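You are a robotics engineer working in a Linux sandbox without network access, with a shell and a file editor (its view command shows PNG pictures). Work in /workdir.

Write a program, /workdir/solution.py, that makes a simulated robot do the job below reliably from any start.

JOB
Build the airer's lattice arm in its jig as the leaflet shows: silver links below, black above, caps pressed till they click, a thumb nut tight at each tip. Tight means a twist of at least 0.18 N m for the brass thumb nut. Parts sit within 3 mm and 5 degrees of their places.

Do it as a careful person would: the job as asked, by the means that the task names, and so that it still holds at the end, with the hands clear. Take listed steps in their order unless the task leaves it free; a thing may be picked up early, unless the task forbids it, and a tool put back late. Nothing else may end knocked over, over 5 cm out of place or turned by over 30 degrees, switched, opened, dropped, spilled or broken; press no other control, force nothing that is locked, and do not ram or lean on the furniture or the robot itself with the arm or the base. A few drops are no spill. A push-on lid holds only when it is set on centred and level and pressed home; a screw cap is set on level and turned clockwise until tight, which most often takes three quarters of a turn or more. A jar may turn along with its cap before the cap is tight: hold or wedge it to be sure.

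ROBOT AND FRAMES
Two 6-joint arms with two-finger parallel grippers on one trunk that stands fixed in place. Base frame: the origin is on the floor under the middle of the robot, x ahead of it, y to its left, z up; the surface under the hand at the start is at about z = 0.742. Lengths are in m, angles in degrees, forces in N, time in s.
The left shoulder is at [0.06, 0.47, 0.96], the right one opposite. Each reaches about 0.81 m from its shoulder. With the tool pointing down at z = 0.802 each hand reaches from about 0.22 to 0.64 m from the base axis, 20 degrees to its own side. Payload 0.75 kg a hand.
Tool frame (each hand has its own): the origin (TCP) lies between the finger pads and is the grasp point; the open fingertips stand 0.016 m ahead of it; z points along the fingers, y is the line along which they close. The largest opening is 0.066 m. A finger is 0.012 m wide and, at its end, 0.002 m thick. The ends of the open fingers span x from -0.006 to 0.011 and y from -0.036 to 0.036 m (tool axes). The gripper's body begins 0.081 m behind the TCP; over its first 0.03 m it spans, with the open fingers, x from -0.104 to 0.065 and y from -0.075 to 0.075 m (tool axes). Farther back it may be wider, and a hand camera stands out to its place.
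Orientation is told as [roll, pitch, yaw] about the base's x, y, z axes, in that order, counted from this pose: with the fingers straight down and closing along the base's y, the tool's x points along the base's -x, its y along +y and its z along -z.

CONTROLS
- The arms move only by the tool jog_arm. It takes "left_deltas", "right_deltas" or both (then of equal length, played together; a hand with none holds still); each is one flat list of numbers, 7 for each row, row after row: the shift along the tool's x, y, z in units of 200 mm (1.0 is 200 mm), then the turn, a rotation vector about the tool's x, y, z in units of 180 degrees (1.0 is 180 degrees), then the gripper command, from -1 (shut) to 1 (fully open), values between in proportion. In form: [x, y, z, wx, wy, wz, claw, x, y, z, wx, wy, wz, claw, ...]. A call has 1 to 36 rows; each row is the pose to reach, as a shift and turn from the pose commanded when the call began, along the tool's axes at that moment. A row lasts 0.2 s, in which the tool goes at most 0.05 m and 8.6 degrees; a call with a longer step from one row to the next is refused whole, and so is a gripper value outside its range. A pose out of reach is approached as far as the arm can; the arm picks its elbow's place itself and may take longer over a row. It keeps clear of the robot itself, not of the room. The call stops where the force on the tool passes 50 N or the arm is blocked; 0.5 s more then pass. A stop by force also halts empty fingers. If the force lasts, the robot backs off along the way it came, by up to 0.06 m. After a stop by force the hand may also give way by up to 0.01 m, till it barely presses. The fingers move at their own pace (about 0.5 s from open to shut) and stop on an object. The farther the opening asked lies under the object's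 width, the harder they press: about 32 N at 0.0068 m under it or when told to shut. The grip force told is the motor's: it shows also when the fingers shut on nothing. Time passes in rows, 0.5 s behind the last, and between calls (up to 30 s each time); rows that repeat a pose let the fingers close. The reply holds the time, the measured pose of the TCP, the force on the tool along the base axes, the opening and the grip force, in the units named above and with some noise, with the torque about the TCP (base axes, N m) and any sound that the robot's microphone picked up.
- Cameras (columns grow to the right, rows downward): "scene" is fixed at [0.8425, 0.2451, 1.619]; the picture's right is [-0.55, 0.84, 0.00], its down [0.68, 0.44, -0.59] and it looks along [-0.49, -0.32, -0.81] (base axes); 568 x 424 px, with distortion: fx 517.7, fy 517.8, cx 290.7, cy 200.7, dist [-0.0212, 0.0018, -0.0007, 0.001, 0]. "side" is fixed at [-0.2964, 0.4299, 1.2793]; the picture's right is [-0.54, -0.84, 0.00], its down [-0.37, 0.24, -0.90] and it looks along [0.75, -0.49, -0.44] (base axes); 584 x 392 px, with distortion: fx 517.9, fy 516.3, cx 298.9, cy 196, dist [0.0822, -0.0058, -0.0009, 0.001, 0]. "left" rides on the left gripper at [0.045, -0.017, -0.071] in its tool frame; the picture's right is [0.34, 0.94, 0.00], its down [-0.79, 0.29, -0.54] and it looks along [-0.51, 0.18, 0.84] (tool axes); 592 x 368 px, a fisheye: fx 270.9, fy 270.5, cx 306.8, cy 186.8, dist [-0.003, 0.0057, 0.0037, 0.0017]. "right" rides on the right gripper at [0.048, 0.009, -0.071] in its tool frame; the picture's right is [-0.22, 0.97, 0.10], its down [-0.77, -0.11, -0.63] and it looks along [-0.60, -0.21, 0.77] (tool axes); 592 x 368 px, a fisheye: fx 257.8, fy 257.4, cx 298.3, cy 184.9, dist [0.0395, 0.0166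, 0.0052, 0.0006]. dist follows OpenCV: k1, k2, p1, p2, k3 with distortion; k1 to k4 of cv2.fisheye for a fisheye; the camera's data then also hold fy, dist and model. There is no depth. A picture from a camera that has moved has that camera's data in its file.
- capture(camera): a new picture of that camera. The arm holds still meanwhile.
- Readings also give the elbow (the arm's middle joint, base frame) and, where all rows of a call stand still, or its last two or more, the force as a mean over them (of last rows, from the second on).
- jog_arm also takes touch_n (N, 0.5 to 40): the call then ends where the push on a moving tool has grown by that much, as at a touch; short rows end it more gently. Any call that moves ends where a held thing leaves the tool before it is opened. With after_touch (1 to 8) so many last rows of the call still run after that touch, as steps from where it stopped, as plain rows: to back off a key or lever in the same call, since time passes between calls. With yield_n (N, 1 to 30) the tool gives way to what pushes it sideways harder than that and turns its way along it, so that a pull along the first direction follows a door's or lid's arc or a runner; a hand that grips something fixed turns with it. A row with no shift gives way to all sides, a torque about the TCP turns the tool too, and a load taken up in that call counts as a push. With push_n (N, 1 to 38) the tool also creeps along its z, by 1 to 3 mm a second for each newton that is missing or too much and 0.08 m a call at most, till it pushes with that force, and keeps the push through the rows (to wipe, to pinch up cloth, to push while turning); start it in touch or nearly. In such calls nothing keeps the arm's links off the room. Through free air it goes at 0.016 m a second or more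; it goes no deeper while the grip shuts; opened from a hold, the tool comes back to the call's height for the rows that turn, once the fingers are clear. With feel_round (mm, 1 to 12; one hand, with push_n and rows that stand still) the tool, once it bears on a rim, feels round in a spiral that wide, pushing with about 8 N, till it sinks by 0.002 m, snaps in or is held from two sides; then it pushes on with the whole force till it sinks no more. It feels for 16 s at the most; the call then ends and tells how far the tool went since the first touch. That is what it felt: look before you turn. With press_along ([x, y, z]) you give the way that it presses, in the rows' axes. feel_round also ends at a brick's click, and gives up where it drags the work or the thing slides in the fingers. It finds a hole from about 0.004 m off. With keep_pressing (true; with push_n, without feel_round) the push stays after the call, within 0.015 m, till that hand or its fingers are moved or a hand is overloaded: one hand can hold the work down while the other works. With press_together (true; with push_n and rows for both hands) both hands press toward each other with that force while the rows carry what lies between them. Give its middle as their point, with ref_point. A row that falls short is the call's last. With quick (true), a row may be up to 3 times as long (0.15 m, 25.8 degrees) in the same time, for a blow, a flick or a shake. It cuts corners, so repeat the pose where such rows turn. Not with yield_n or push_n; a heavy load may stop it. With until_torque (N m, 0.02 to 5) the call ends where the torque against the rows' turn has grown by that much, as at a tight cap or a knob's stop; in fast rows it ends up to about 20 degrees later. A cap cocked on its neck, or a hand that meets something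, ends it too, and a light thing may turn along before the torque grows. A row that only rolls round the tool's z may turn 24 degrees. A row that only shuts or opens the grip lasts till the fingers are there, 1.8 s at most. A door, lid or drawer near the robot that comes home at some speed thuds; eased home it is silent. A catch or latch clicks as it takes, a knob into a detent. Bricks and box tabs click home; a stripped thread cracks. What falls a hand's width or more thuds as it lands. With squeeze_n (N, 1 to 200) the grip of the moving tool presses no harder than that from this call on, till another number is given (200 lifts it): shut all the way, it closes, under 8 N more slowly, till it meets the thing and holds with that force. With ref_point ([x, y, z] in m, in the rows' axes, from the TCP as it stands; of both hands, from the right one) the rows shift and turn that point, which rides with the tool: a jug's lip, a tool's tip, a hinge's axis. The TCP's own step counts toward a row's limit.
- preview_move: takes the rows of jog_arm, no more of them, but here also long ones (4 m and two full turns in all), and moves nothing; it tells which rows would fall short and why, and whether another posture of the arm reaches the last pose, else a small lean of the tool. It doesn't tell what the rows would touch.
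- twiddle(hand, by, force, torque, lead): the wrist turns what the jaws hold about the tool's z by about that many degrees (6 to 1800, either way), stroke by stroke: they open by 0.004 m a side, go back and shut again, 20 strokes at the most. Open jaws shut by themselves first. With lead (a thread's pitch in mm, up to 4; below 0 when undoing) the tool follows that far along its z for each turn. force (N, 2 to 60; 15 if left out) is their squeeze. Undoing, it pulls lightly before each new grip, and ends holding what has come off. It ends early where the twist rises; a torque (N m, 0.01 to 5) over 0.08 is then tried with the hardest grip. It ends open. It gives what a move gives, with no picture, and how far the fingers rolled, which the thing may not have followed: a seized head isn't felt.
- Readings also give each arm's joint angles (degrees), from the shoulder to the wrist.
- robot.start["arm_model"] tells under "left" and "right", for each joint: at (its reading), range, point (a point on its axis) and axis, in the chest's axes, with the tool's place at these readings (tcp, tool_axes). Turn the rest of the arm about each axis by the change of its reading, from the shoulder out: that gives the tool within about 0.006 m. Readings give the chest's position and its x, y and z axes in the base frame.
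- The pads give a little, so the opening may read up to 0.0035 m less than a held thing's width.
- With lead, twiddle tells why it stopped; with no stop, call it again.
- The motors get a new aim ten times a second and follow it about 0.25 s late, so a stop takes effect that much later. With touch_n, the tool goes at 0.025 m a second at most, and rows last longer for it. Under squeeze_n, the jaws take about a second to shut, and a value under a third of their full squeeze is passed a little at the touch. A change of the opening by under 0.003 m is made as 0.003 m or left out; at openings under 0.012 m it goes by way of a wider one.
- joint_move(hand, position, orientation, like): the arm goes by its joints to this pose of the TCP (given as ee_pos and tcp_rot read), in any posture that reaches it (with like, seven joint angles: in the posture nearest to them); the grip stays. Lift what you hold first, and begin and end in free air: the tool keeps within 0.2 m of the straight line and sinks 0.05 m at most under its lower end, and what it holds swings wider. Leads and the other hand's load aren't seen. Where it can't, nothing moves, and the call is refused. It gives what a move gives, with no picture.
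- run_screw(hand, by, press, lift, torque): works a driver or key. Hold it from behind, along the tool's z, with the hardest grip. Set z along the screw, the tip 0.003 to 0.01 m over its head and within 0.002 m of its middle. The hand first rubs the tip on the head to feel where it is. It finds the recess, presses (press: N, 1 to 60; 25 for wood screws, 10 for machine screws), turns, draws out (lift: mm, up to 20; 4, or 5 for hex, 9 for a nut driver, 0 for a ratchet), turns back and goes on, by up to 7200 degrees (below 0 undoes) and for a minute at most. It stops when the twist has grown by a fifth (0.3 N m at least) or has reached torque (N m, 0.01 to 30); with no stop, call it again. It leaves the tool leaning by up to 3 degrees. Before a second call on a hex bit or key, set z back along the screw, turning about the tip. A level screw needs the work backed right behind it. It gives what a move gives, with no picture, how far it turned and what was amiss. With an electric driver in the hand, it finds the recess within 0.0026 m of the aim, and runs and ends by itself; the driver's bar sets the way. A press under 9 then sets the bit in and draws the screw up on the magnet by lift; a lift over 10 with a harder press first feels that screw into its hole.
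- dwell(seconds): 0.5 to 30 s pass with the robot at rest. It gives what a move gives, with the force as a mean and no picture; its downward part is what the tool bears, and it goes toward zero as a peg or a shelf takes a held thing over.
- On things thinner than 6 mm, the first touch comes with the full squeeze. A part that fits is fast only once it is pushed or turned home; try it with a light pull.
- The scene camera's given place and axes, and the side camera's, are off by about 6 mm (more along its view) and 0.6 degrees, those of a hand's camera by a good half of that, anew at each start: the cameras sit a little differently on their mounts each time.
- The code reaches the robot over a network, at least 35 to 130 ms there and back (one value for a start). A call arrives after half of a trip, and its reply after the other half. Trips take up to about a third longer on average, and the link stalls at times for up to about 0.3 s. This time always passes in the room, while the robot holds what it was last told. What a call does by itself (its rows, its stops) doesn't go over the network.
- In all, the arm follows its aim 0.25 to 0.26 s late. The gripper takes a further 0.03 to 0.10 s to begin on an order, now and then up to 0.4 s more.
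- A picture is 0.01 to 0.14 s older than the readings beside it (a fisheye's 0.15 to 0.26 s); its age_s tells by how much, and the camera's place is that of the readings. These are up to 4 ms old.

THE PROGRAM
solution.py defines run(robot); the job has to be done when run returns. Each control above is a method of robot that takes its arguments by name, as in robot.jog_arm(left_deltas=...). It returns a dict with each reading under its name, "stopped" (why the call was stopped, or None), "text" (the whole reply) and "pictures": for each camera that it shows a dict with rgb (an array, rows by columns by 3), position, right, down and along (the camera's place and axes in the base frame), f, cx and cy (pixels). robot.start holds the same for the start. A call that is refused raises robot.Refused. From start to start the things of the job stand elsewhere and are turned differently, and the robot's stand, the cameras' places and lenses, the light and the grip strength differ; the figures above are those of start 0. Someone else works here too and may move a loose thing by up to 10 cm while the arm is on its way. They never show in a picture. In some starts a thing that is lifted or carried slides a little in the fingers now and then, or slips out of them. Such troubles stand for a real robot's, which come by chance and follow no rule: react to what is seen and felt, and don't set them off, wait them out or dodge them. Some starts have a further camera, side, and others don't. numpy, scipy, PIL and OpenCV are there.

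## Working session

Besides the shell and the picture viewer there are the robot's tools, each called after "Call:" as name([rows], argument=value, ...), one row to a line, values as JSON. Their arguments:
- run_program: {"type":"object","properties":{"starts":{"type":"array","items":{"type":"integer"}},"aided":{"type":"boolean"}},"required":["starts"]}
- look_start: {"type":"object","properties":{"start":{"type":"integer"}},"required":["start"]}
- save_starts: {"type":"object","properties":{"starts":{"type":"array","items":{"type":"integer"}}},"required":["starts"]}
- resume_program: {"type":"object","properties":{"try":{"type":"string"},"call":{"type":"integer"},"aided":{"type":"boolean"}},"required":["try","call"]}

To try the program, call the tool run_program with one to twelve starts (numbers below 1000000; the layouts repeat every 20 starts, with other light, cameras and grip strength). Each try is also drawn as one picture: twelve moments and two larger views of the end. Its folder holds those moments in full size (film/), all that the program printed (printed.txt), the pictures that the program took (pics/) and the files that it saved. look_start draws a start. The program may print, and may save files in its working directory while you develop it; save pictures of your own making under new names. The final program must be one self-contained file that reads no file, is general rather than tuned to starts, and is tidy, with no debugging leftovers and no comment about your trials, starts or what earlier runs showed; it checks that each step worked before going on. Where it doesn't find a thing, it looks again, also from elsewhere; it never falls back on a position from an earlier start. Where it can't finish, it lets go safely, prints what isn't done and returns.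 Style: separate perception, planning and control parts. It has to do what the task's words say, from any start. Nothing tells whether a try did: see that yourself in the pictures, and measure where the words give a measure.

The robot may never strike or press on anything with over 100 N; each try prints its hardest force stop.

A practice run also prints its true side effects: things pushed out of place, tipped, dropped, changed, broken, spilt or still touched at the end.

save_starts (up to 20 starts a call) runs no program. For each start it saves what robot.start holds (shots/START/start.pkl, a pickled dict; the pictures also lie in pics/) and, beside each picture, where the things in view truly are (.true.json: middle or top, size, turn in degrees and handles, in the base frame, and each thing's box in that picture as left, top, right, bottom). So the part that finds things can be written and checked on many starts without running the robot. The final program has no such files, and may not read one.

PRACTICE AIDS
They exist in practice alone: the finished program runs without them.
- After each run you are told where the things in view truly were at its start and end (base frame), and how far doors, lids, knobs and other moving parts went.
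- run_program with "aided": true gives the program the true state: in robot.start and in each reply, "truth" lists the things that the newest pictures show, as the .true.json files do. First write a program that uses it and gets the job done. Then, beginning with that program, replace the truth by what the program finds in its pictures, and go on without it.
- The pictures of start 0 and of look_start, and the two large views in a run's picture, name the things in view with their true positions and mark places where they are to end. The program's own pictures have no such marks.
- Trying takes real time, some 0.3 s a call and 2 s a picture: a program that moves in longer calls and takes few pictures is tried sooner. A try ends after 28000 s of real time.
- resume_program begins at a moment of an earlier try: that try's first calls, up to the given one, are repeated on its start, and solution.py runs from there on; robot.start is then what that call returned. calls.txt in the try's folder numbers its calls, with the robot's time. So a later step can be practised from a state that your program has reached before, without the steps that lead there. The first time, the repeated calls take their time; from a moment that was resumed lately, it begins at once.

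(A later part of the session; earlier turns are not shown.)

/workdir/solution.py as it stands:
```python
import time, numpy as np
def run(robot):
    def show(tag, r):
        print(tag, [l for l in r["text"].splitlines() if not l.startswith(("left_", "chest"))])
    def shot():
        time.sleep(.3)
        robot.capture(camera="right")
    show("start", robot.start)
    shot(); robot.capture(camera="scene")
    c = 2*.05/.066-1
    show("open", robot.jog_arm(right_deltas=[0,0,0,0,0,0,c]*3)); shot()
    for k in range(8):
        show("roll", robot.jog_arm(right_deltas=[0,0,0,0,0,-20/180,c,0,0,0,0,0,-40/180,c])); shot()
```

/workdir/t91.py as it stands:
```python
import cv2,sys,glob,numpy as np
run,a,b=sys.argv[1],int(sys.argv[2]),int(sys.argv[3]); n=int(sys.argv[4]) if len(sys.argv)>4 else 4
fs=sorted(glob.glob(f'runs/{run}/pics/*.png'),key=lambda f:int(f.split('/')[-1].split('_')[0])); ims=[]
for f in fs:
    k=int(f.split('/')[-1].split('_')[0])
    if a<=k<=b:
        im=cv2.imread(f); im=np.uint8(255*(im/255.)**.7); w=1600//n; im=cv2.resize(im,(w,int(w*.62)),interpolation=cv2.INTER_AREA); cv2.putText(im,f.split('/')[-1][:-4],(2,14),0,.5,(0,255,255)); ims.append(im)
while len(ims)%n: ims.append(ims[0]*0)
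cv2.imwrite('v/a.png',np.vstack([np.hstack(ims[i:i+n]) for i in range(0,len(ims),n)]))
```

```bash
cd /workdir && cp final_v10.py solution.py; cut -c1-420 runs/053_start116/printed.txt; ls runs/053_start116/pics; python t91.py 053_start116 0 5000 4
```

```text
start ['time_s: 1418.8', 'right_ee_pos: [0.4571, -0.0847, 0.7937]', 'right_tcp_rot: [0.3, -2.7, -114.1]', 'right_force: [5.1, 4.2, 2.9]', 'right_moment: [0.06, 0.1, 0.05]', 'right_gripper_width: 0.0222', 'right_finger_force: 33.1', 'right_joint angles: [44.6, 53.7, 0.0, 55.0, -1.3, 73.6, 159.1]', 'right_elbow: [0.2571, -0.2749, 1.0893]', "right joints allow a turn about the tool's z of: [10.0, -330.0]"]
open ['time_s: 1420.7', 'right_ee_pos: [0.4557, -0.0859, 0.7922]', 'right_tcp_rot: [0.3, -3.0, -114.4]', 'right_force: [4.3, 4.6, 0.5]', 'right_mean force: [5.1, 4.92, 1.03]', 'right_moment: [-0.09, 0.08, 0.02]', 'right_gripper_width: 0.0504', 'right_finger_force: 0.1', 'right_joint angles: [44.6, 53.7, 0.0, 55.3, -1.3, 73.6, 159.4]', 'right_elbow: [0.2571, -0.2749, 1.0893]', "right joints allow a turn about the tool
roll ['time_s: 1422.0', 'right_ee_pos: [0.4557, -0.0861, 0.7914]', 'right_tcp_rot: [-1.6, -2.5, -75.3]', 'right_force: [-0.5, -0.4, -0.1]', 'right_moment: [0.03, -0.14, -0.03]', 'right_gripper_width: 0.0504', 'right_finger_force: 0.1', 'right_joint angles: [44.6, 53.7, 0.0, 55.4, -1.4, 73.5, 120.4]', 'right_elbow: [0.2571, -0.2749, 1.0893]', "right joints allow a turn about the tool's z of: [50.0, -290.0]"]
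roll ['time_s: 1423.4', 'right_ee_pos: [0.4552, -0.0865, 0.7914]', 'right_tcp_rot: [-3.0, -0.8, -35.5]', 'right_force: [-0.3, -0.3, 0.8]', 'right_moment: [-0.04, 0.08, 0.0]', 'right_gripper_width: 0.0504', 'right_finger_force: 0.1', 'right_joint angles: [44.6, 53.7, 0.0, 55.4, -1.3, 73.7, 80.5]', 'right_elbow: [0.2571, -0.2749, 1.0893]', "right joints allow a turn about the tool's z of: [90.0, -250.0]"]
roll ['time_s: 1424.7', 'right_ee_pos: [0.455, -0.0865, 0.7915]', 'right_tcp_rot: [-2.9, 1.3, 4.6]', 'right_force: [-4.6, -3.9, -0.3]', 'right_moment: [0.04, -0.05, 0.04]', 'right_gripper_width: 0.0504', 'right_finger_force: 0.1', 'right_joint angles: [44.6, 53.8, 0.0, 55.4, -1.4, 73.8, 40.4]', 'right_elbow: [0.2571, -0.2749, 1.0893]', "right joints allow a turn about the tool's z of: [130.0, -210.0]"]
roll ['time_s: 1426.1', 'right_ee_pos: [0.4551, -0.0864, 0.7915]', 'right_tcp_rot: [-1.3, 2.8, 44.6]', 'right_force: [-0.7, 0.0, 0.4]', 'right_moment: [-0.03, 0.07, -0.01]', 'right_gripper_width: 0.0504', 'right_finger_force: 0.4', 'right_joint angles: [44.6, 53.7, 0.0, 55.4, -1.4, 73.7, 0.4]', 'right_elbow: [0.2571, -0.2749, 1.0893]', "right joints allow a turn about the tool's z of: [170.0, -170.0]"]
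roll ['time_s: 1427.5', 'right_ee_pos: [0.4503, -0.0807, 0.7916]', 'right_tcp_rot: [1.0, 2.6, 84.7]', 'right_force: [-5.9, -0.5, -0.7]', 'right_moment: [0.15, -0.15, -0.12]', 'right_gripper_width: 0.0506', 'right_finger_force: 1.2', 'right_joint angles: [45.2, 53.8, 0.0, 55.4, -0.9, 73.6, -39.2]', 'right_elbow: [0.2549, -0.2729, 1.089]', "right joints allow a turn about the tool's z of: [210.0, -130.0]"]
roll ['time_s: 1428.8', 'right_ee_pos: [0.4516, -0.0834, 0.7917]', 'right_tcp_rot: [2.7, 1.5, 124.8]', 'right_force: [0.8, 2.5, 0.5]', 'right_moment: [-0.06, 0.18, -0.07]', 'right_gripper_width: 0.0506', 'right_finger_force: 0.4', 'right_joint angles: [45.0, 53.7, 0.0, 55.4, -1.1, 73.8, -79.5]', 'right_elbow: [0.2561, -0.274, 1.089]', "right joints allow a turn about the tool's z of: [250.0, -90.0]"]
roll ['time_s: 1430.2', 'right_ee_pos: [0.4541, -0.0851, 0.7916]', 'right_tcp_rot: [3.1, -0.2, 164.9]', 'right_force: [3.2, 2.7, 0.2]', 'right_moment: [-0.08, 0.08, -0.01]', 'right_gripper_width: 0.0504', 'right_finger_force: 0.2', 'right_joint angles: [44.8, 53.7, 0.0, 55.4, -1.4, 73.6, -119.7]', 'right_elbow: [0.2569, -0.275, 1.0891]', "right joints allow a turn about the tool's z of: [290.0, -50.0]"]
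roll ['time_s: 1431.6', 'right_ee_pos: [0.4546, -0.0855, 0.7915]', 'right_tcp_rot: [2.3, -2.1, -155.2]', 'right_force: [0.2, 1.2, 0.2]', 'right_moment: [-0.02, 0.04, 0.03]', 'right_gripper_width: 0.0504', 'right_finger_force: 0.0', 'right_joint angles: [44.8, 53.7, 0.0, 55.4, -1.5, 73.6, -159.7]', 'right_elbow: [0.2569, -0.275, 1.0891]', "right joints allow a turn about the tool's z of: [330.0, -10.0]"]
1050_right.json
1050_right.png
1051_scene.json
1051_scene.png
1053_right.json
1053_right.png
1055_right.json
1055_right.png
1057_right.json
1057_right.png
1059_right.json
1059_right.png
1061_right.json
1061_right.png
1063_right.json
1063_right.png
1065_right.json
1065_right.png
1067_right.json
1067_right.png
1069_right.json
1069_right.png
```

View /workdir/v/a.png

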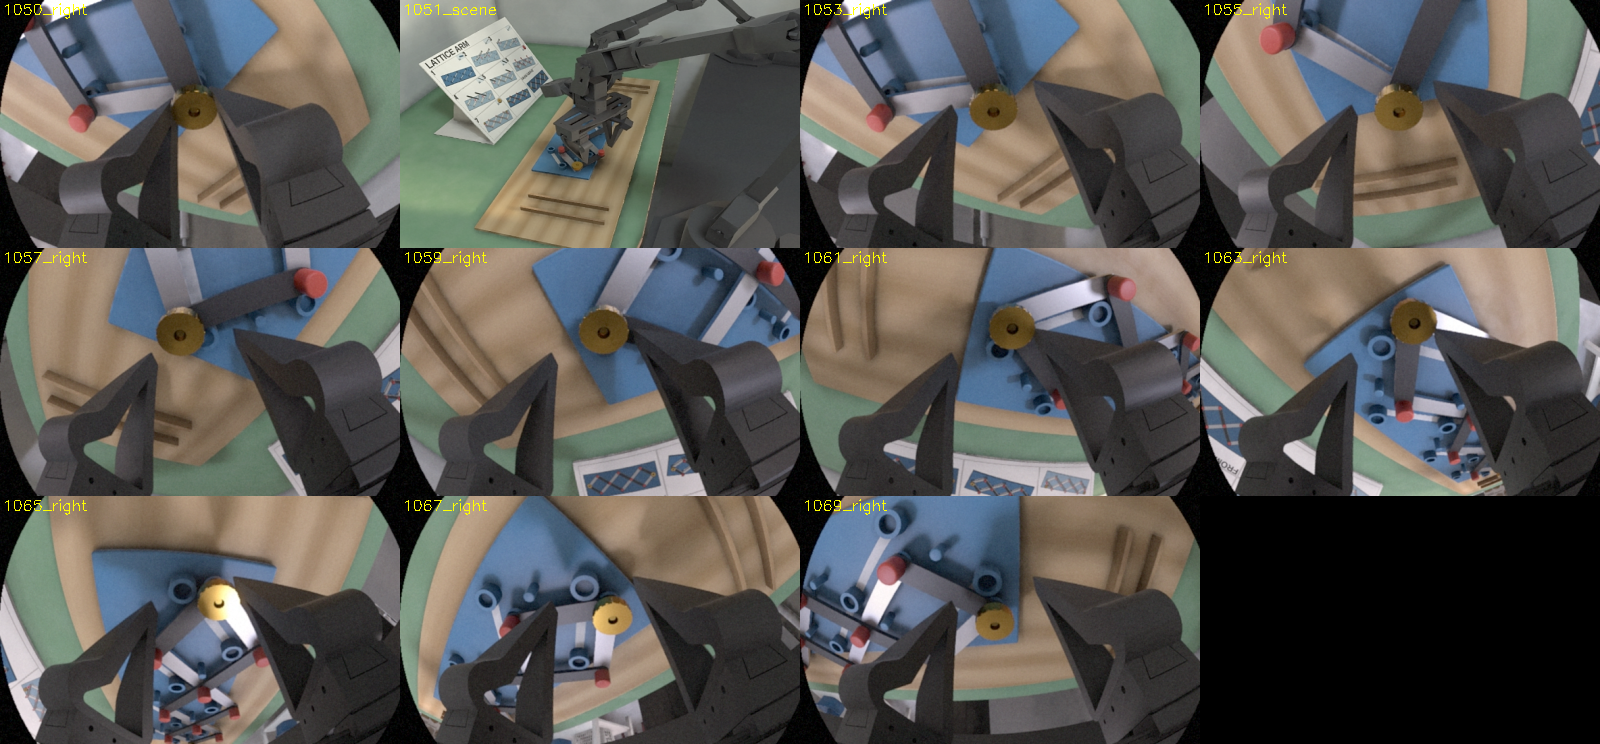

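```bash
cd /workdir && python - <<'EOF'
import cv2,numpy as np
def L(f,crop=None,w=800):
    im=cv2.imread(f); im=np.uint8(255*(im/255.)**.7)
    if crop: x,y,ww=crop; im=im[y:y+int(ww*.62),x:x+ww]
    im=cv2.resize(im,(w,int(w*.62)),interpolation=cv2.INTER_CUBIC); cv2.putText(im,f[5:],(2,14),0,.5,(0,255,255)); return im
a='runs/053_start116/pics/'; b='runs/051_start116/pics/'
cv2.imwrite('v/a.png',np.vstack([np.hstack([L(a+'1051_scene.png',(130,190,220)),L(a+'1050_right.png')]),np.hstack([L(a+'1053_right.png'),L(a+'1055_right.png')])]))
EOF
sed -n 1,330p src/12_shapes.py
```

```text
class Prism:
    """An upright solid: all within radius of the segment a-b, from low to high."""

    def __init__(self, a, b, radius, low, high):
        self.a, self.b = np.array(a[:2], float), np.array(b[:2], float)
        self.radius, self.low, self.high = radius, low, high

    def hides(self, points, eye, margin):
        """Whether the solid, grown by margin, lies between the points and the eye."""
        rise = np.maximum(eye[2] - points[:, 2], 1e-6)
        enter = np.maximum((self.low - margin - points[:, 2]) / rise, 0)
        leave = (self.high + margin - points[:, 2]) / rise
        shares = np.linspace(enter, leave, 7)[..., None]
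        path = points[:, :2] + shares * (eye[:2] - points[:, :2])
        return (leave > enter) & (segment_distance(path, self.a, self.b).min(0) < self.radius + margin)

    def rim(self, contrast, spacing=2 * MM):
        """The outline of the top face."""
        a, b = np.r_[self.a, self.high], np.r_[self.b, self.high]
        count = int(np.pi * self.radius / spacing) + 2
        if norm(b - a) == 0:
            return Edges.arc(a, self.radius, contrast, 2 * count)
        side = np.cross(UP, unit(b - a))
        first = np.arctan2(side[1], side[0])
        return Edges.join(
            [Edges.arc(a, self.radius, contrast, count, first, np.pi),
             Edges.arc(b, self.radius, contrast, count, first + np.pi, np.pi)]
            + [Edges.line(a + self.radius * out, b + self.radius * out, out, contrast,
                          int(norm(b - a) / spacing / 1.5)) for out in (side, -side)])

    def silhouette(self, eye, contrast, spacing=2 * MM):
        """The outline as it is seen from the eye."""
        rim = self.rim(contrast, spacing)
        facing = np.sum(rim.outward * (eye - rim.points), -1) > 0
        top = rim[facing != (eye[2] > self.high)]
        foot = rim[facing != (eye[2] < self.low)].placed(Pose((0, 0, self.low - self.high)))
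        return Edges.join([top, foot] + self.flanks(eye, contrast, spacing))

    def flanks(self, eye, contrast, spacing=2 * MM):
        """The two upright lines that bound a cylinder as it is seen from the eye."""
        toward = eye[:2] - self.a
        if norm(self.b - self.a) > 0 or norm(toward) < 2 * self.radius:
            return []
        slant = norm(toward) / norm(eye - np.r_[self.a, self.high])
        lines = []
        for sign in (1, -1):
            angle = np.arctan2(toward[1], toward[0]) + sign * np.arccos(self.radius / norm(toward))
            out = rot_z(angle)[:, 0]
            foot = np.r_[self.a, 0] + self.radius * out
            lines.append(Edges.line(foot + self.low * UP, foot + self.high * UP, out, contrast,
                                    int((self.high - self.low) * slant / spacing) + 1))
        return lines


def cylinder(centre, radius, low, high):
    return Prism(centre, centre, radius, low, high)


# The kit's sizes are given at scale 1; its true scale is measured with the jig.
PITCH = 75 * MM
SPLAY = 40 * DEG

# Crossings of the lattice as (across, along), link by link in the leaflet's
# order.  A short link's second crossing is a tip of the arm.
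SILVER_SEATS = [((-1, 0), (0, -1), (1, -2)), ((-1, 2), (0, 1), (1, 0)), ((-1, -2), (0, -3)), ((1, 2), (0, 3))]
BLACK_SEATS = [((-1, 0), (0, 1), (1, 2)), ((-1, -2), (0, -1), (1, 0)), ((-1, 2), (0, 3)), ((1, -2), (0, -3))]
TIPS = [(0, 3), (0, -3)]
PIVOTS = [crossing for seat in SILVER_SEATS for crossing in seat if crossing not in TIPS]


def node(crossing):
    """Where a crossing lies in the jig's frame."""
    return PITCH * np.array([crossing[0] * np.sin(SPLAY), crossing[1] * np.cos(SPLAY), 0])


def spans(seats):
    return [(node(a), node(b)) for seat in seats for a, b in zip(seat, seat[1:])]


class JigShape:
    """The blue plate.  Its frame has x away from the robot and y along the arm."""

    name = "jig"
    half = np.array([68.9, 195.15, 0]) * MM
    foot = -4.05 * MM
    ground = -6.3 * MM
    seat = 13.7 * MM
    socket_top = 12.9 * MM
    stripe_top = 1.26 * MM

    def __init__(self):
        sockets = [node(crossing) for crossing in PIVOTS + TIPS]
        self.posts = [cylinder((a + b) / 2, 3.6 * MM, 0, 16.8 * MM) for a, b in spans(BLACK_SEATS)]
        self.solids = [cylinder(centre, 9.35 * MM, 0, self.socket_top) for centre in sockets] + self.posts
        self.marks = [Edges.arc(centre + self.socket_top * UP, 6.1 * MM, -LIGHT, 16) for centre in sockets]
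        for a, b in spans(SILVER_SEATS):
            inset, side = 11 * MM * unit(b - a), np.cross(UP, unit(b - a))
            for out in (side, -side):
                shift = 4.11 * MM * out + self.stripe_top * UP
                self.marks.append(Edges.line(a + inset + shift, b - inset + shift, out, -BLUE, 12))

    def edges(self, eye):
        corners = self.half * [(1, 1, 0), (-1, 1, 0), (-1, -1, 0), (1, -1, 0), (1, 1, 0)]
        lines = []
        for a, b in zip(corners, corners[1:]):
            out = unit(a + b)
            drop = self.foot * UP * (out @ (eye - a) > 0)
            lines.append(Edges.line(a + drop, b + drop, out, BLUE, int(norm(b - a) / (4 * MM))))
        return Edges.join(lines + self.marks)


class LinkShape:
    """A flat link along x, with its underside at z = 0.  Fingers that take it reach below that by the overlap."""

    is_link = True
    toppled = False
    overlap = 3 * MM
    slack = 0

    def __init__(self, name, joints):
        self.name = name
        self.joints = PITCH * np.outer(np.arange(joints) - (joints - 1) / 2, [1, 0, 0])
        self.body = Prism(self.joints[0], self.joints[-1], self.radius, 0, self.height)
        self.solids = [self.body]
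        self.symmetries = [0, np.pi]


class SilverLink(LinkShape):
    """A link with pins above and their heads below; a short one has its brass stud at +x."""

    radius = 8.0 * MM
    height = 3.0 * MM
    washer_top = 4.0 * MM
    pin_top = 18.6 * MM
    stud_top = 21.2 * MM
    foot = -5.2 * MM
    slack = 2.3 * MM

    def __init__(self, name, joints):
        super().__init__(name, joints)
        tops = [self.pin_top] * joints
        if joints == 2:
            tops[1], self.symmetries = self.stud_top, [0]
        self.pins = [cylinder(joint, 3.1 * MM, self.washer_top, top) for joint, top in zip(self.joints, tops)]
        self.solids += self.pins
        self.on_back, self.on_edge = LinkOnBack(name, joints), LinkOnEdge(name, joints)

    def edges(self, eye):
        washers = Edges.join([Edges.arc(joint + self.washer_top * UP, 6 * MM, -LIGHT, 24) for joint in self.joints])
        far_rims = washers[np.sum(washers.outward * unit(eye - washers.points), -1) < 0.1]
        return Edges.join([self.body.rim(GREY + 0.6 * LIGHT, 1.5 * MM), far_rims])

    @staticmethod
    def likeness(looks, wood):
        return ramp(looks @ GREY, -0.27, -0.12) * ramp((looks - wood) @ LIGHT, -0.65, -0.4)


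class LinkOnBack(LinkShape):
    """A silver link with its pins down.  Set on flat ground with a bank, it tips onto its edge."""

    radius, height = SilverLink.radius, SilverLink.height
    head_top = 6.5 * MM
    foot = height - SilverLink.pin_top
    toppled = True
    bank = 25 * DEG
    likeness = staticmethod(SilverLink.likeness)

    def __init__(self, name, joints):
        super().__init__(name, joints)
        self.solids += [cylinder(joint, 5.3 * MM, self.height, self.head_top) for joint in self.joints]

    def edges(self, eye):
        return self.body.rim(GREY + 0.6 * LIGHT, 1.5 * MM)


class LinkOnEdge(LinkShape):
    """The upper edge of a silver link with its pins toward +y.  Set on a rack with a bank, it tips upright.

    The link's faces don't count, since they mirror the ground.
    """

    radius, height = 2 * MM, 1 * MM
    foot = height - 2 * SilverLink.radius
    toppled = True
    overlap = 7.5 * MM
    bank = 40 * DEG

    def __init__(self, name, joints):
        super().__init__(name, joints)
        self.symmetries = [0]
        self.solids += [Prism(joint - (0, 4 * MM, 0), joint + (0, 12 * MM, 0), 4 * MM, self.foot, -2 * MM)
                        for joint in self.joints]

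    def edges(self, eye):
        rim = self.body.rim(GREY + 0.6 * LIGHT, 1.3 * MM)
        return rim[abs(rim.points[:, :1] - self.joints[:, 0]).min(1) > 8 * MM]

    @staticmethod
    def likeness(looks, wood):
        """Thin grey lines, but not the grey into which blue and wood blend where they meet."""
        ridges = cv2.morphologyEx(looks @ np.c_[1.5 * LIGHT, BLUE, -BLUE, RED], cv2.MORPH_TOPHAT, np.ones((15, 15)))
        return cv2.dilate(SilverLink.likeness(looks, wood) * ramp(ridges.max(2), 0.15, 0.3), np.ones((3, 3)))


class BlackLink(LinkShape):
    radius = 7.9 * MM
    height = 4.0 * MM
    hole = 3.6 * MM
    foot = 0.0
    slack = 4 * MM

    def edges(self, eye):
        contrast = 0.7 * (GREY - LIGHT)
        holes = Edges.join([Edges.arc(joint + self.height * UP, self.hole, -contrast, 16) for joint in self.joints])
        sight = unit(eye - holes.points)
        near_rims = holes[(np.sum(holes.outward * sight, -1) > -0.05) & (sight[:, 2] > 0.68)]
        return Edges.join([self.body.silhouette(eye, contrast, 1.5 * MM), near_rims])

    @staticmethod
    def likeness(looks, wood):
        return ramp(looks @ GREY, -0.3, -0.15) * ramp((looks - wood) @ LIGHT, 0, -0.3)


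class RoundShape:
    """A cap or nut, standing on z = 0 as it is fitted."""

    foot = 0.0
    is_link = toppled = False
    joints = np.zeros((1, 3))
    symmetries = np.arange(0, 360, 15) * DEG

    def __init__(self):
        self.body = cylinder((0, 0), self.radius, 0, self.height)
        self.solids = [self.body]


class CapShape(RoundShape):
    name = "cap"
    radius = 7.3 * MM
    height = 12.4 * MM
    slack = 5 * MM

    def edges(self, eye):
        return self.body.silhouette(eye, RED, 1.2 * MM)

    @staticmethod
    def likeness(looks, wood):
        return ramp((looks - wood) @ RED, 0.35, 0.75)


class NutShape(RoundShape):
    """A knurled wheel on a narrower collar."""

    name = "thumb nut"
    radius = 12.35 * MM
    height = 11.9 * MM
    collar = 2.8 * MM
    hole = 2.9 * MM
    slack = 10 * MM
    lead = 1 * MM

    def edges(self, eye):
        """Only the wheel's face and the bore's mouth count, since the sides mirror whatever is near."""
        face, mouth = (self.height, self.height) if eye[2] > self.height / 2 else (self.collar, 0)
        rim = Edges.arc(face * UP, self.radius, BRASS + 0.3 * LIGHT, 54)
        far_rim = rim[np.sum(rim.outward * unit(eye - rim.points), -1) < 0.1]
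        return Edges.join([far_rim, Edges.arc(mouth * UP, self.hole, -LIGHT, 24)])

    @staticmethod
    def likeness(looks, wood):
        return ramp((looks - wood) @ BRASS, 0.12, 0.35)


JIG, CAP, NUT = JigShape(), CapShape(), NutShape()
LONG_SILVER, SHORT_SILVER = SilverLink("long silver link", 3), SilverLink("short silver link", 2)
LONG_BLACK, SHORT_BLACK = BlackLink("long black link", 3), BlackLink("short black link", 2)


class Fingers:
    """The fingers in the tool's frame, from points (x, distance behind the pad, z) in mm."""

    END = 15.6 * MM
    FRONT = 8.35 * MM
    PAD = np.array([3.5, 0, 11.4]) * MM
    CORNER = np.array([FRONT, 0, END])
    BODY = grid(np.linspace(-104, 65, 8), np.linspace(-75, 75, 7), [-81]) * MM
    BLADE = [(8.4, 0, 15.6), (8.4, 2.2, 15.6), (-1.4, 0, 15.6), (-1.4, 2.2, 15.6), (16, 3.5, -22),
             (16, 18, -22), (-31, 8, -68), (-31, 35, -68), (10, 8, -68), (10, 35, -68)]
    KNUCKLE = [(16, 4, -22), (16, 22, -22), (21, 5, -32), (21, 24, -32), (20, 6, -44),
               (20, 30, -44), (12, 8, -68), (12, 40, -68), (0, 8, -68), (0, 40, -68)]

    ENVELOPE = np.concatenate([np.linspace(a, b, 6) * [1, sign, 1] * MM for sign in (1, -1) for a, b in (
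        ((8, 32, 16), (25, 60, -45)), ((25, 60, -45), (25, 75, -95)), ((50, 15, -74), (62, 10, -82)),
        ((-2, 32, 16), (-25, 62, -45)), ((-25, 62, -45), (-25, 75, -95)), ((-97, 18, -90), (-108, 18, -123)))])

    @staticmethod
    def points(points, sign, opening):
        return (np.array(points) * MM + [0, opening / 2, 0]) * [1, sign, 1]

    @classmethod
    def edges(cls, opening):
        lines = []
        for sign in (1, -1):
            for a, b, out, count in (((8.35, 2.2, 15.6), (14.7, 15.3, -15.5), (1, sign, 0), 20),
                                     ((7.3, 0, 15.6), (-0.4, 0, 15.6), (0, -sign, 1), 12),
                                     ((-1.4, 0, 15.6), (-17.5, 4.4, -29.5), (0, -sign, 0), 25)):
                lines.append(Edges.line(*cls.points([a, b], sign, opening), out, -LIGHT, count))
        return Edges.join(lines)

    @classmethod
    def outline(cls, opening):
        """Points along the corners of both blades, from the tips up."""
        tips, roots = np.array(cls.BLADE[:4]), [(16, 3.5, -22), (16, 18, -22), (-15, 3.5, -22), (-15, 18, -22)]
        points = np.concatenate([tips + share * (roots - tips) for share in (0, 0.1, 0.2, 0.4, 0.7, 1)])
        points = np.r_[points, (tips[:2] + tips[2:]) / 2]
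        return np.concatenate([cls.points(points, sign, opening) for sign in (1, -1)])

    @classmethod
    def hulls(cls, opening):
        for sign, corners in itertools.product((1, -1), (cls.BLADE, cls.KNUCKLE)):
            pairs = itertools.combinations(cls.points(corners, sign, opening), 2)
            yield np.concatenate([np.linspace(a, b, 6) for a, b in pairs])


class Thing:
    """A shape at a pose, at the kit's scale, and the views that showed it there."""

    def __init__(self, shape, pose, scale, views=()):
        self.shape, self.pose, self.scale, self.views = shape, pose, scale, list(views)
```

View /workdir/v/a.png

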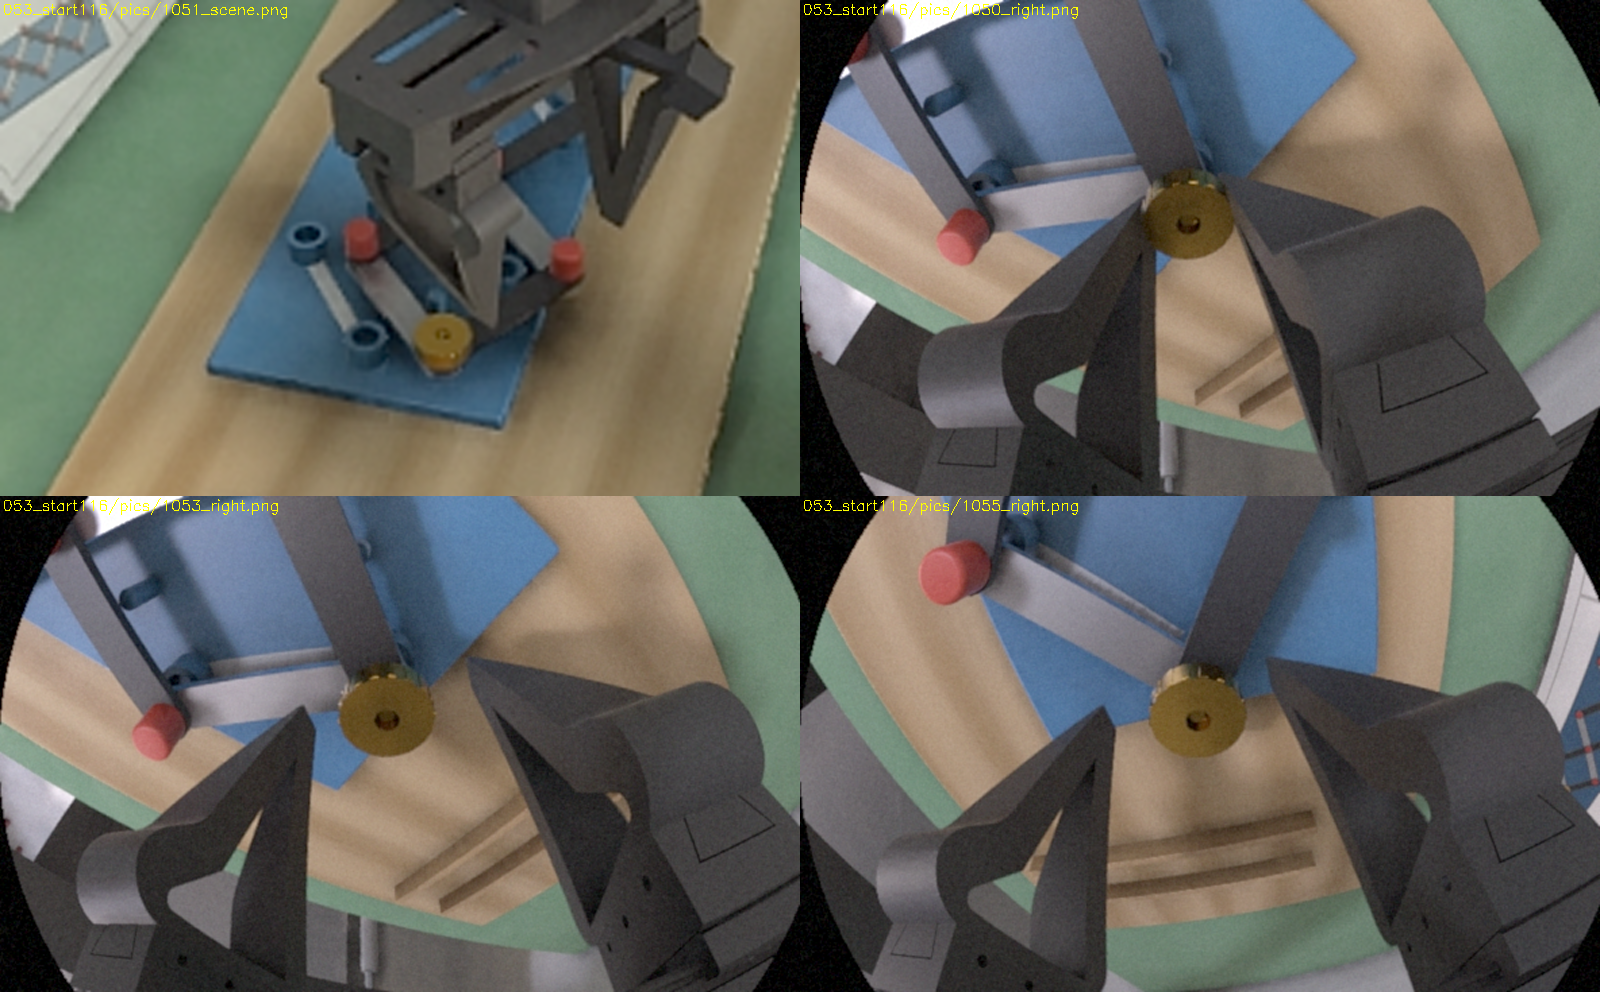

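```bash
cd /workdir && cat t94.py; ls -d runs/*/log.pkl | wc -l; grep -l "TURNED" runs/*/dev.txt | tr '\n' ' '; echo; grep -l " wind " runs/*/dev.txt | wc -l; grep -n "class ArmModel" -A75 src/22_calib.py; python t91.py 052_start116 860 915 4
```

```text
from dev import *
import re
for run in sys.argv[1:]:
    run=run.split('/')[-1]
    K=pickle.load(open(f'runs/{run}/keep.pkl','rb')); out=[]
    for l in open(f'runs/{run}/dev.txt'):
        m=re.match(r'\[(\d+)\] NUT \((\S+) (\S+) (\S+) .*?\) \((\S+) (\S+) (\S+)',l)
        if m:
            T=Pose(*K[int(m[1])]['tool']); out.append(T(Fingers.END*UP)[2]*1e3-28*np.sin(T.tilt)-float(m[7]))
    print(run,np.round(out,1))
104
runs/044_start50/dev.txt runs/052_start116/dev.txt 
27
```

View /workdir/v/a.png

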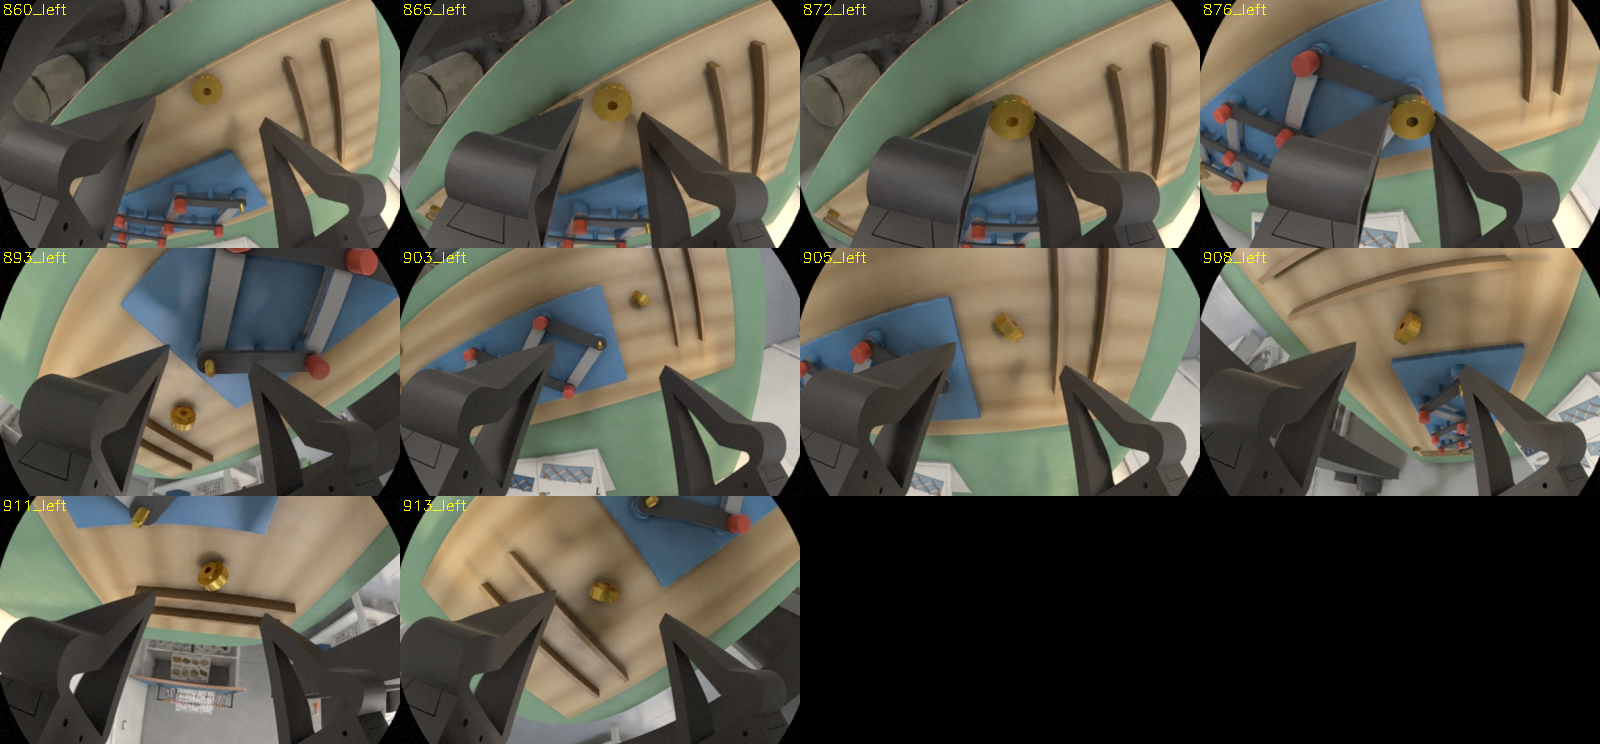

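```bash
cd /workdir; cmp solution.py final_v10.py && echo "solution is v10"; cat dev.py; grep -n "class ArmModel" -A62 src/*.py | cut -d- -f3- | head -90; grep -l " wind " runs/*/dev.txt | tr '\n' ' '
```

```text
solution is v10
import glob,pickle,sys,json,os
for _f in sorted(glob.glob('/workdir/src/*.py')): exec(compile(open(_f).read(),_f,'exec'))
np.set_printoptions(precision=2,legacy='1.25',suppress=True,linewidth=200)
def start(i): return pickle.load(open(f'/workdir/shots/{i}/start.pkl','rb'))
def truth(i):
    T={}
    for f in glob.glob(f'/workdir/shots/{i}/pics/*.true.json'):
        for t in json.load(open(f))['things']: T[(t['name'],tuple(t['centre']))]=t
    return list(T.values())
def readpose(r,side): return Pose(r[side+'_ee_pos'],Rotation.from_euler('xyz',r[side+'_tcp_rot'],degrees=True).as_matrix()@np.diag([-1.,1,-1]))
def draw(pic,edges_list,s=2,box=None,g=.7,agrees=None):
    im=(255*(np.clip(pic.rgb[:,:,::-1],0,255)/255.)**g).astype(np.uint8)
    im[pic.usable==0]=im[pic.usable==0]*.6+np.array([40,0,40])
    x0,y0,x1,y1=[int(v) for v in (box if box is not None else (0,0,im.shape[1],im.shape[0]))]
    im=cv2.warpAffine(im,np.array([[s,0,(.5-x0)*s-.5],[0,s,(.5-y0)*s-.5]],float),(int((x1-x0)*s),int((y1-y0)*s)),flags=cv2.INTER_CUBIC)
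    for k,e in enumerate(edges_list):
        uv=(pic.project(e.points if hasattr(e,'points') else e)-[x0,y0]+.5)*s-.5
        for j,(u,v) in enumerate(uv):
            col=[(0,255,0),(0,255,255),(255,0,255),(255,255,0)][k%4]
            if agrees is not None and k==0 and not agrees[j]: col=(0,0,255)
            if abs(u)<5000 and abs(v)<5000: cv2.circle(im,(int(u*16),int(v*16)),14,col,-1,cv2.LINE_AA,4)
    return im
def mont(ims,n,out='/workdir/v/a.png'):
    ims=list(ims); h=max(i.shape[0] for i in ims); w=max(i.shape[1] for i in ims)
    ims=[np.pad(i,((0,h-i.shape[0]),(0,w-i.shape[1]),(0,0))) for i in ims]
    while len(ims)%n: ims.append(ims[0]*0)
    cv2.imwrite(out,np.vstack([np.hstack(ims[i:i+n]) for i in range(0,len(ims),n)]))
def load(run): return pickle.load(open(f'/workdir/runs/{run}/log.pkl','rb'))
def replay_views(run,upto=None):
    """calibration and views (dict call index -> view) of a logged run"""
    L=load(run); st=L[0][2]
    fixed=[View(p,p.told) for p in (Picture(st['pictures'][c]) for c in('scene','side') if c in st['pictures'])]
    cal=Calibration({s:ArmModel(s,st) for s in SIDES}); cal.rough_jig=find_jig(fixed,.757)
    C={s:HandCamera(s,st,cal) for s in SIDES}; items=[(s,s,st['pictures'][s],st) for s in SIDES]; last=st
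    for i,(n,k,r) in enumerate(L[:upto]):
        if n=='capture':
            if k['camera'] in SIDES: items.append((i,k['camera'],r['pictures'][k['camera']],last))
        elif 'left_ee_pos' in r: last=r
    V={}
    for rep in range(2):
        for i,s,d,r in (items[:14] if rep==0 else items):
            V[i]=C[s].view(d,cal.arms[s].read_joints(r),r[s+'_gripper_width'],()); V[i].side=s; V[i].saw=C[s].saw_jig
    return cal,V,L
def ortho(view,frame,x0,x1,y0,y1,z,cell=.001):
    xs=np.arange(x1,x0,-cell); ys=np.arange(y1,y0,-cell); P=frame(grid(xs,ys,[z]).reshape(len(xs),len(ys),3))
    px=view.pixels(P); im=sample(view.picture.rgb,px)*view.picture.shows(px)[...,None]
    return (255*(np.clip(im[:,:,::-1],0,255)/255.)**.7).astype(np.uint8).copy()
SV=(1,2,3,4,5,11,12,13,15,35)
def survey(i):
    cal,V,T=pickle.load(open(f'/workdir/sv/{i}.pkl','rb'))
    for v in V: v.picture.rgb=v.picture.rgb.astype(np.float32)
    return cal,V,T
def tthings(cal,T):
    out=[]
    for t in T:
        sh={'long silver link':LONG_SILVER,'short silver link':SHORT_SILVER,'long black link':LONG_BLACK,'short black link':SHORT_BLACK,'red pivot cap':CAP,'brass thumb nut':NUT}.get(t['name'])
        if sh: 
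            th=Thing(sh,cal.base()@Pose(np.r_[t['centre'][:2],t['foot_top_z'][0]-sh.foot*cal.scale],rot_z(t['yaw']*DEG)),cal.scale); th.t=t; out.append(th)
    return out
def commands(L,side):
    """per call: (index, commanded joints, measured joints, reply)"""
    A=ArmModel(side,L[0][2]); cmd=None; out=[]
    for i,(n,k,r) in enumerate(L):
        if n=='joint_move' and k['hand']==side: cmd=readpose({side+'_ee_pos':k['position'],side+'_tcp_rot':k['orientation']},side)
        elif n=='jog_arm' and side+'_deltas' in k and cmd:
            d=np.array(k[side+'_deltas'][-7:]); cmd=cmd@Pose(d[:3]*.2,rot(d[3:6]*np.pi))
            if r['stopped'] or len(k)>1+('squeeze_n' in k): cmd=None; continue
        else:
            if k.get('hand')==side: cmd=None
            continue
        out.append((i,A.joints(cmd),A.read_joints(r),r))
    return A,out
VERBOSE=[]
def dbg(*a):
    if VERBOSE: print(*a)
SH={s.name:s for s in(CAP,NUT,LONG_SILVER,SHORT_SILVER,LONG_BLACK,SHORT_BLACK)}
SH.update({s.name+type(s).__name__:s for p in(LONG_SILVER,SHORT_SILVER) for s in(p.on_back,p.on_edge)})
def ps(p): return '(%.1f %.1f %.1f y%.1f t%.1f)'%(*(p.p*1e3),p.yaw/DEG,p.tilt/DEG)
class Run:
    def __init__(s,run): s.L=load(run); s.K=pickle.load(open(f'/workdir/runs/{run}/keep.pkl','rb'))
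    def __getitem__(s,i):
        k=s.K[i]; n,kw,r=s.L[i]; p=Picture(r['pictures'][kw['camera']],k['white']); p.usable=np.unpackbits(k['usable'])[:p.usable.size].reshape(p.usable.shape)
        v=View(p,Pose(*k['cam']),Pose(*k['tool'])); T=lambda t:t and Thing(SH[t[0]],Pose(t[1],t[2]),t[3])
        v.things=[T(t) for t in k['things']]; v.held=T(k['held']); v.side=kw['camera']; return v
def show(R,ids,n=3,s=1,zoom=None,marks=True):
    ims=[]
    for i in ids:
        v=R[i]; ts=v.things+([v.held.at(v.tool@v.held.pose)] if v.held else [])
        E=[v.edges_of(t,[k for k in ts if k is not t]).placed(v.into@t.pose,t.scale) for t in ts] if marks else []
        c=v.pixels(v.tool([[.01,0,.012]]))[0]; box=zoom and (c[0]-zoom[0]/2,c[1]-zoom[1]/2,c[0]+zoom[0]/2,c[1]+zoom[1]/2)
        im=draw(v.picture,[Edges.join(E)] if E else [],s,box); cv2.putText(im,str(i),(2,14),0,.5,(0,255,255)); ims.append(im)
    mont(ims,n)
def zoom(v,pt,w=120,h=110,s=3.5,E=(),g=.7):
    c=v.pixels(np.array([pt]))[0]; return draw(v.picture,E,s,(c[0]-w/2,c[1]-h/2,c[0]+w/2,c[1]+h/2),g)
def snap(run,n=None):
    """the Job of a snapshot (latest if n is None)"""
    ns=sorted(int(f.split('snap')[1][:-4]) for f in glob.glob(f'/workdir/runs/{run}/snap*.pkl')); n=max(k for k in ns if n is None or k<=n)
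    class U(pickle.Unpickler):
        def persistent_load(s,k):
            if isinstance(k,tuple): return np.load(f'/workdir/runs/{run}/big{k[1]}.npz')['a'].astype(k[2])
            return None if k in('robot','refused') else eval(k)
    return U(open(f'/workdir/runs/{run}/snap{n}.pkl','rb')).load()
src/12_shapes.py:401:class ArmModel:
    """An arm's nominal kinematics: waist, shoulder, elbow, forearm roll, wrist pitch and roll."""

    def __init__(self, side, start):
        model = start["arm_model"][side]
        shoulder, elbow, wrist = np.array(model["point"])[[1, 3, 5]]
        self.side = side
        self.signs = np.array([-1, 1, 1, -1, 1, -1]) if side == "left" else np.ones(6)
        self.shoulder = start["chest position"] + shoulder
        self.upper, self.fore, self.hand = norm(np.diff([shoulder, elbow, wrist, model["tcp"]], axis=0))
        self.bend = np.arccos((elbow - shoulder)[2] / self.upper) - model["at"][1] * DEG

    def frames(self, q):
        """The tool's pose, and a point on each joint's axis and that axis."""
        waist = rot_z(q[0])
        elbow = self.shoulder + self.upper * (waist @ rot_y(q[1] + self.bend))[:, 2]
        fore = waist @ rot_y(q[1] + q[2]) @ rot_z(q[3])
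        wrist = elbow + self.fore * fore[:, 2]
        tool = fore @ rot_y(q[4]) @ rot_z(q[5])
        points = [self.shoulder, self.shoulder, elbow, wrist, wrist, wrist]
        axes = [UP, waist[:, 1], waist[:, 1], fore[:, 2], fore[:, 1], tool[:, 2]]
        return Pose(wrist + self.hand * tool[:, 2], tool), points, axes

    def pose(self, q):
        return self.frames(q)[0]

    def rates(self, q, focus=(0, 0, 0)):
        """Shift of a point of the tool, and the tool's turn, for a turn of each joint."""
        tool, points, axes = self.frames(q)
        return np.r_[np.cross(axes, tool(focus) - np.array(points)).T, np.array(axes).T]

    def joints(self, tool):
        """The joint angles for a pose; one that is out of reach gives a straight arm."""
        wrist = tool((0, 0, -self.hand)) - self.shoulder
        cosine = (wrist @ wrist - self.upper ** 2 - self.fore ** 2) / (2 * self.upper * self.fore)
        elbow = np.arccos(np.clip(cosine, -1, 1))
        waist = np.arctan2(wrist[1], wrist[0])
        shoulder = np.arctan2(norm(wrist[:2]), wrist[2]) - np.arctan2(
            self.fore * np.sin(elbow), self.upper + self.fore * np.cos(elbow))
        rest = (rot_z(waist) @ rot_y(shoulder + elbow)).T @ tool.R
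        return np.array([waist, shoulder - self.bend, elbow + self.bend, np.arctan2(rest[1, 2], rest[0, 2]),
                         np.arccos(np.clip(rest[2, 2], -1, 1)), np.arctan2(rest[2, 1], -rest[2, 0])])

    def read_pose(self, reply):
        turn = Rotation.from_euler("xyz", reply[self.side + "_tcp_rot"], degrees=True).as_matrix()
        return Pose(reply[self.side + "_ee_pos"], turn @ rot_y(np.pi))

    def read_joints(self, reply):
        """The told joint angles, made finer with the told pose."""
        q = np.delete(reply[self.side + "_joint angles"], 2) * DEG * self.signs
        weight = np.repeat([7.0, 1.0], 3)
        rates = weight[:, None] * self.rates(q)
        miss = weight * self.pose(q).step_to(self.read_pose(reply))
        return q + np.linalg.solve(rates.T @ rates + np.eye(6), rates.T @ miss)


runs/018_start0/dev.txt runs/020_start10/dev.txt runs/020_start16/dev.txt runs/020_start35/dev.txt runs/020_start6/dev.txt runs/020_start7/dev.txt runs/020_start8/dev.txt runs/020_start9/dev.txt runs/023_start11/dev.txt runs/023_start12/dev.txt runs/023_start13/dev.txt runs/023_start14/dev.txt runs/023_start15/dev.txt runs/023_start17/dev.txt runs/023_start18/dev.txt runs/023_start19/dev.txt runs/023_start42/dev.txt runs/023_start43/dev.txt runs/027_start40/dev.txt runs/028_start40/dev.txt runs/029_start40/dev.txt runs/036_start48/dev.txt runs/036_start50/dev.txt runs/036_start54/dev.txt runs/036_start55/dev.txt runs/044_start50/dev.txt runs/052_start116/dev.txt 
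```

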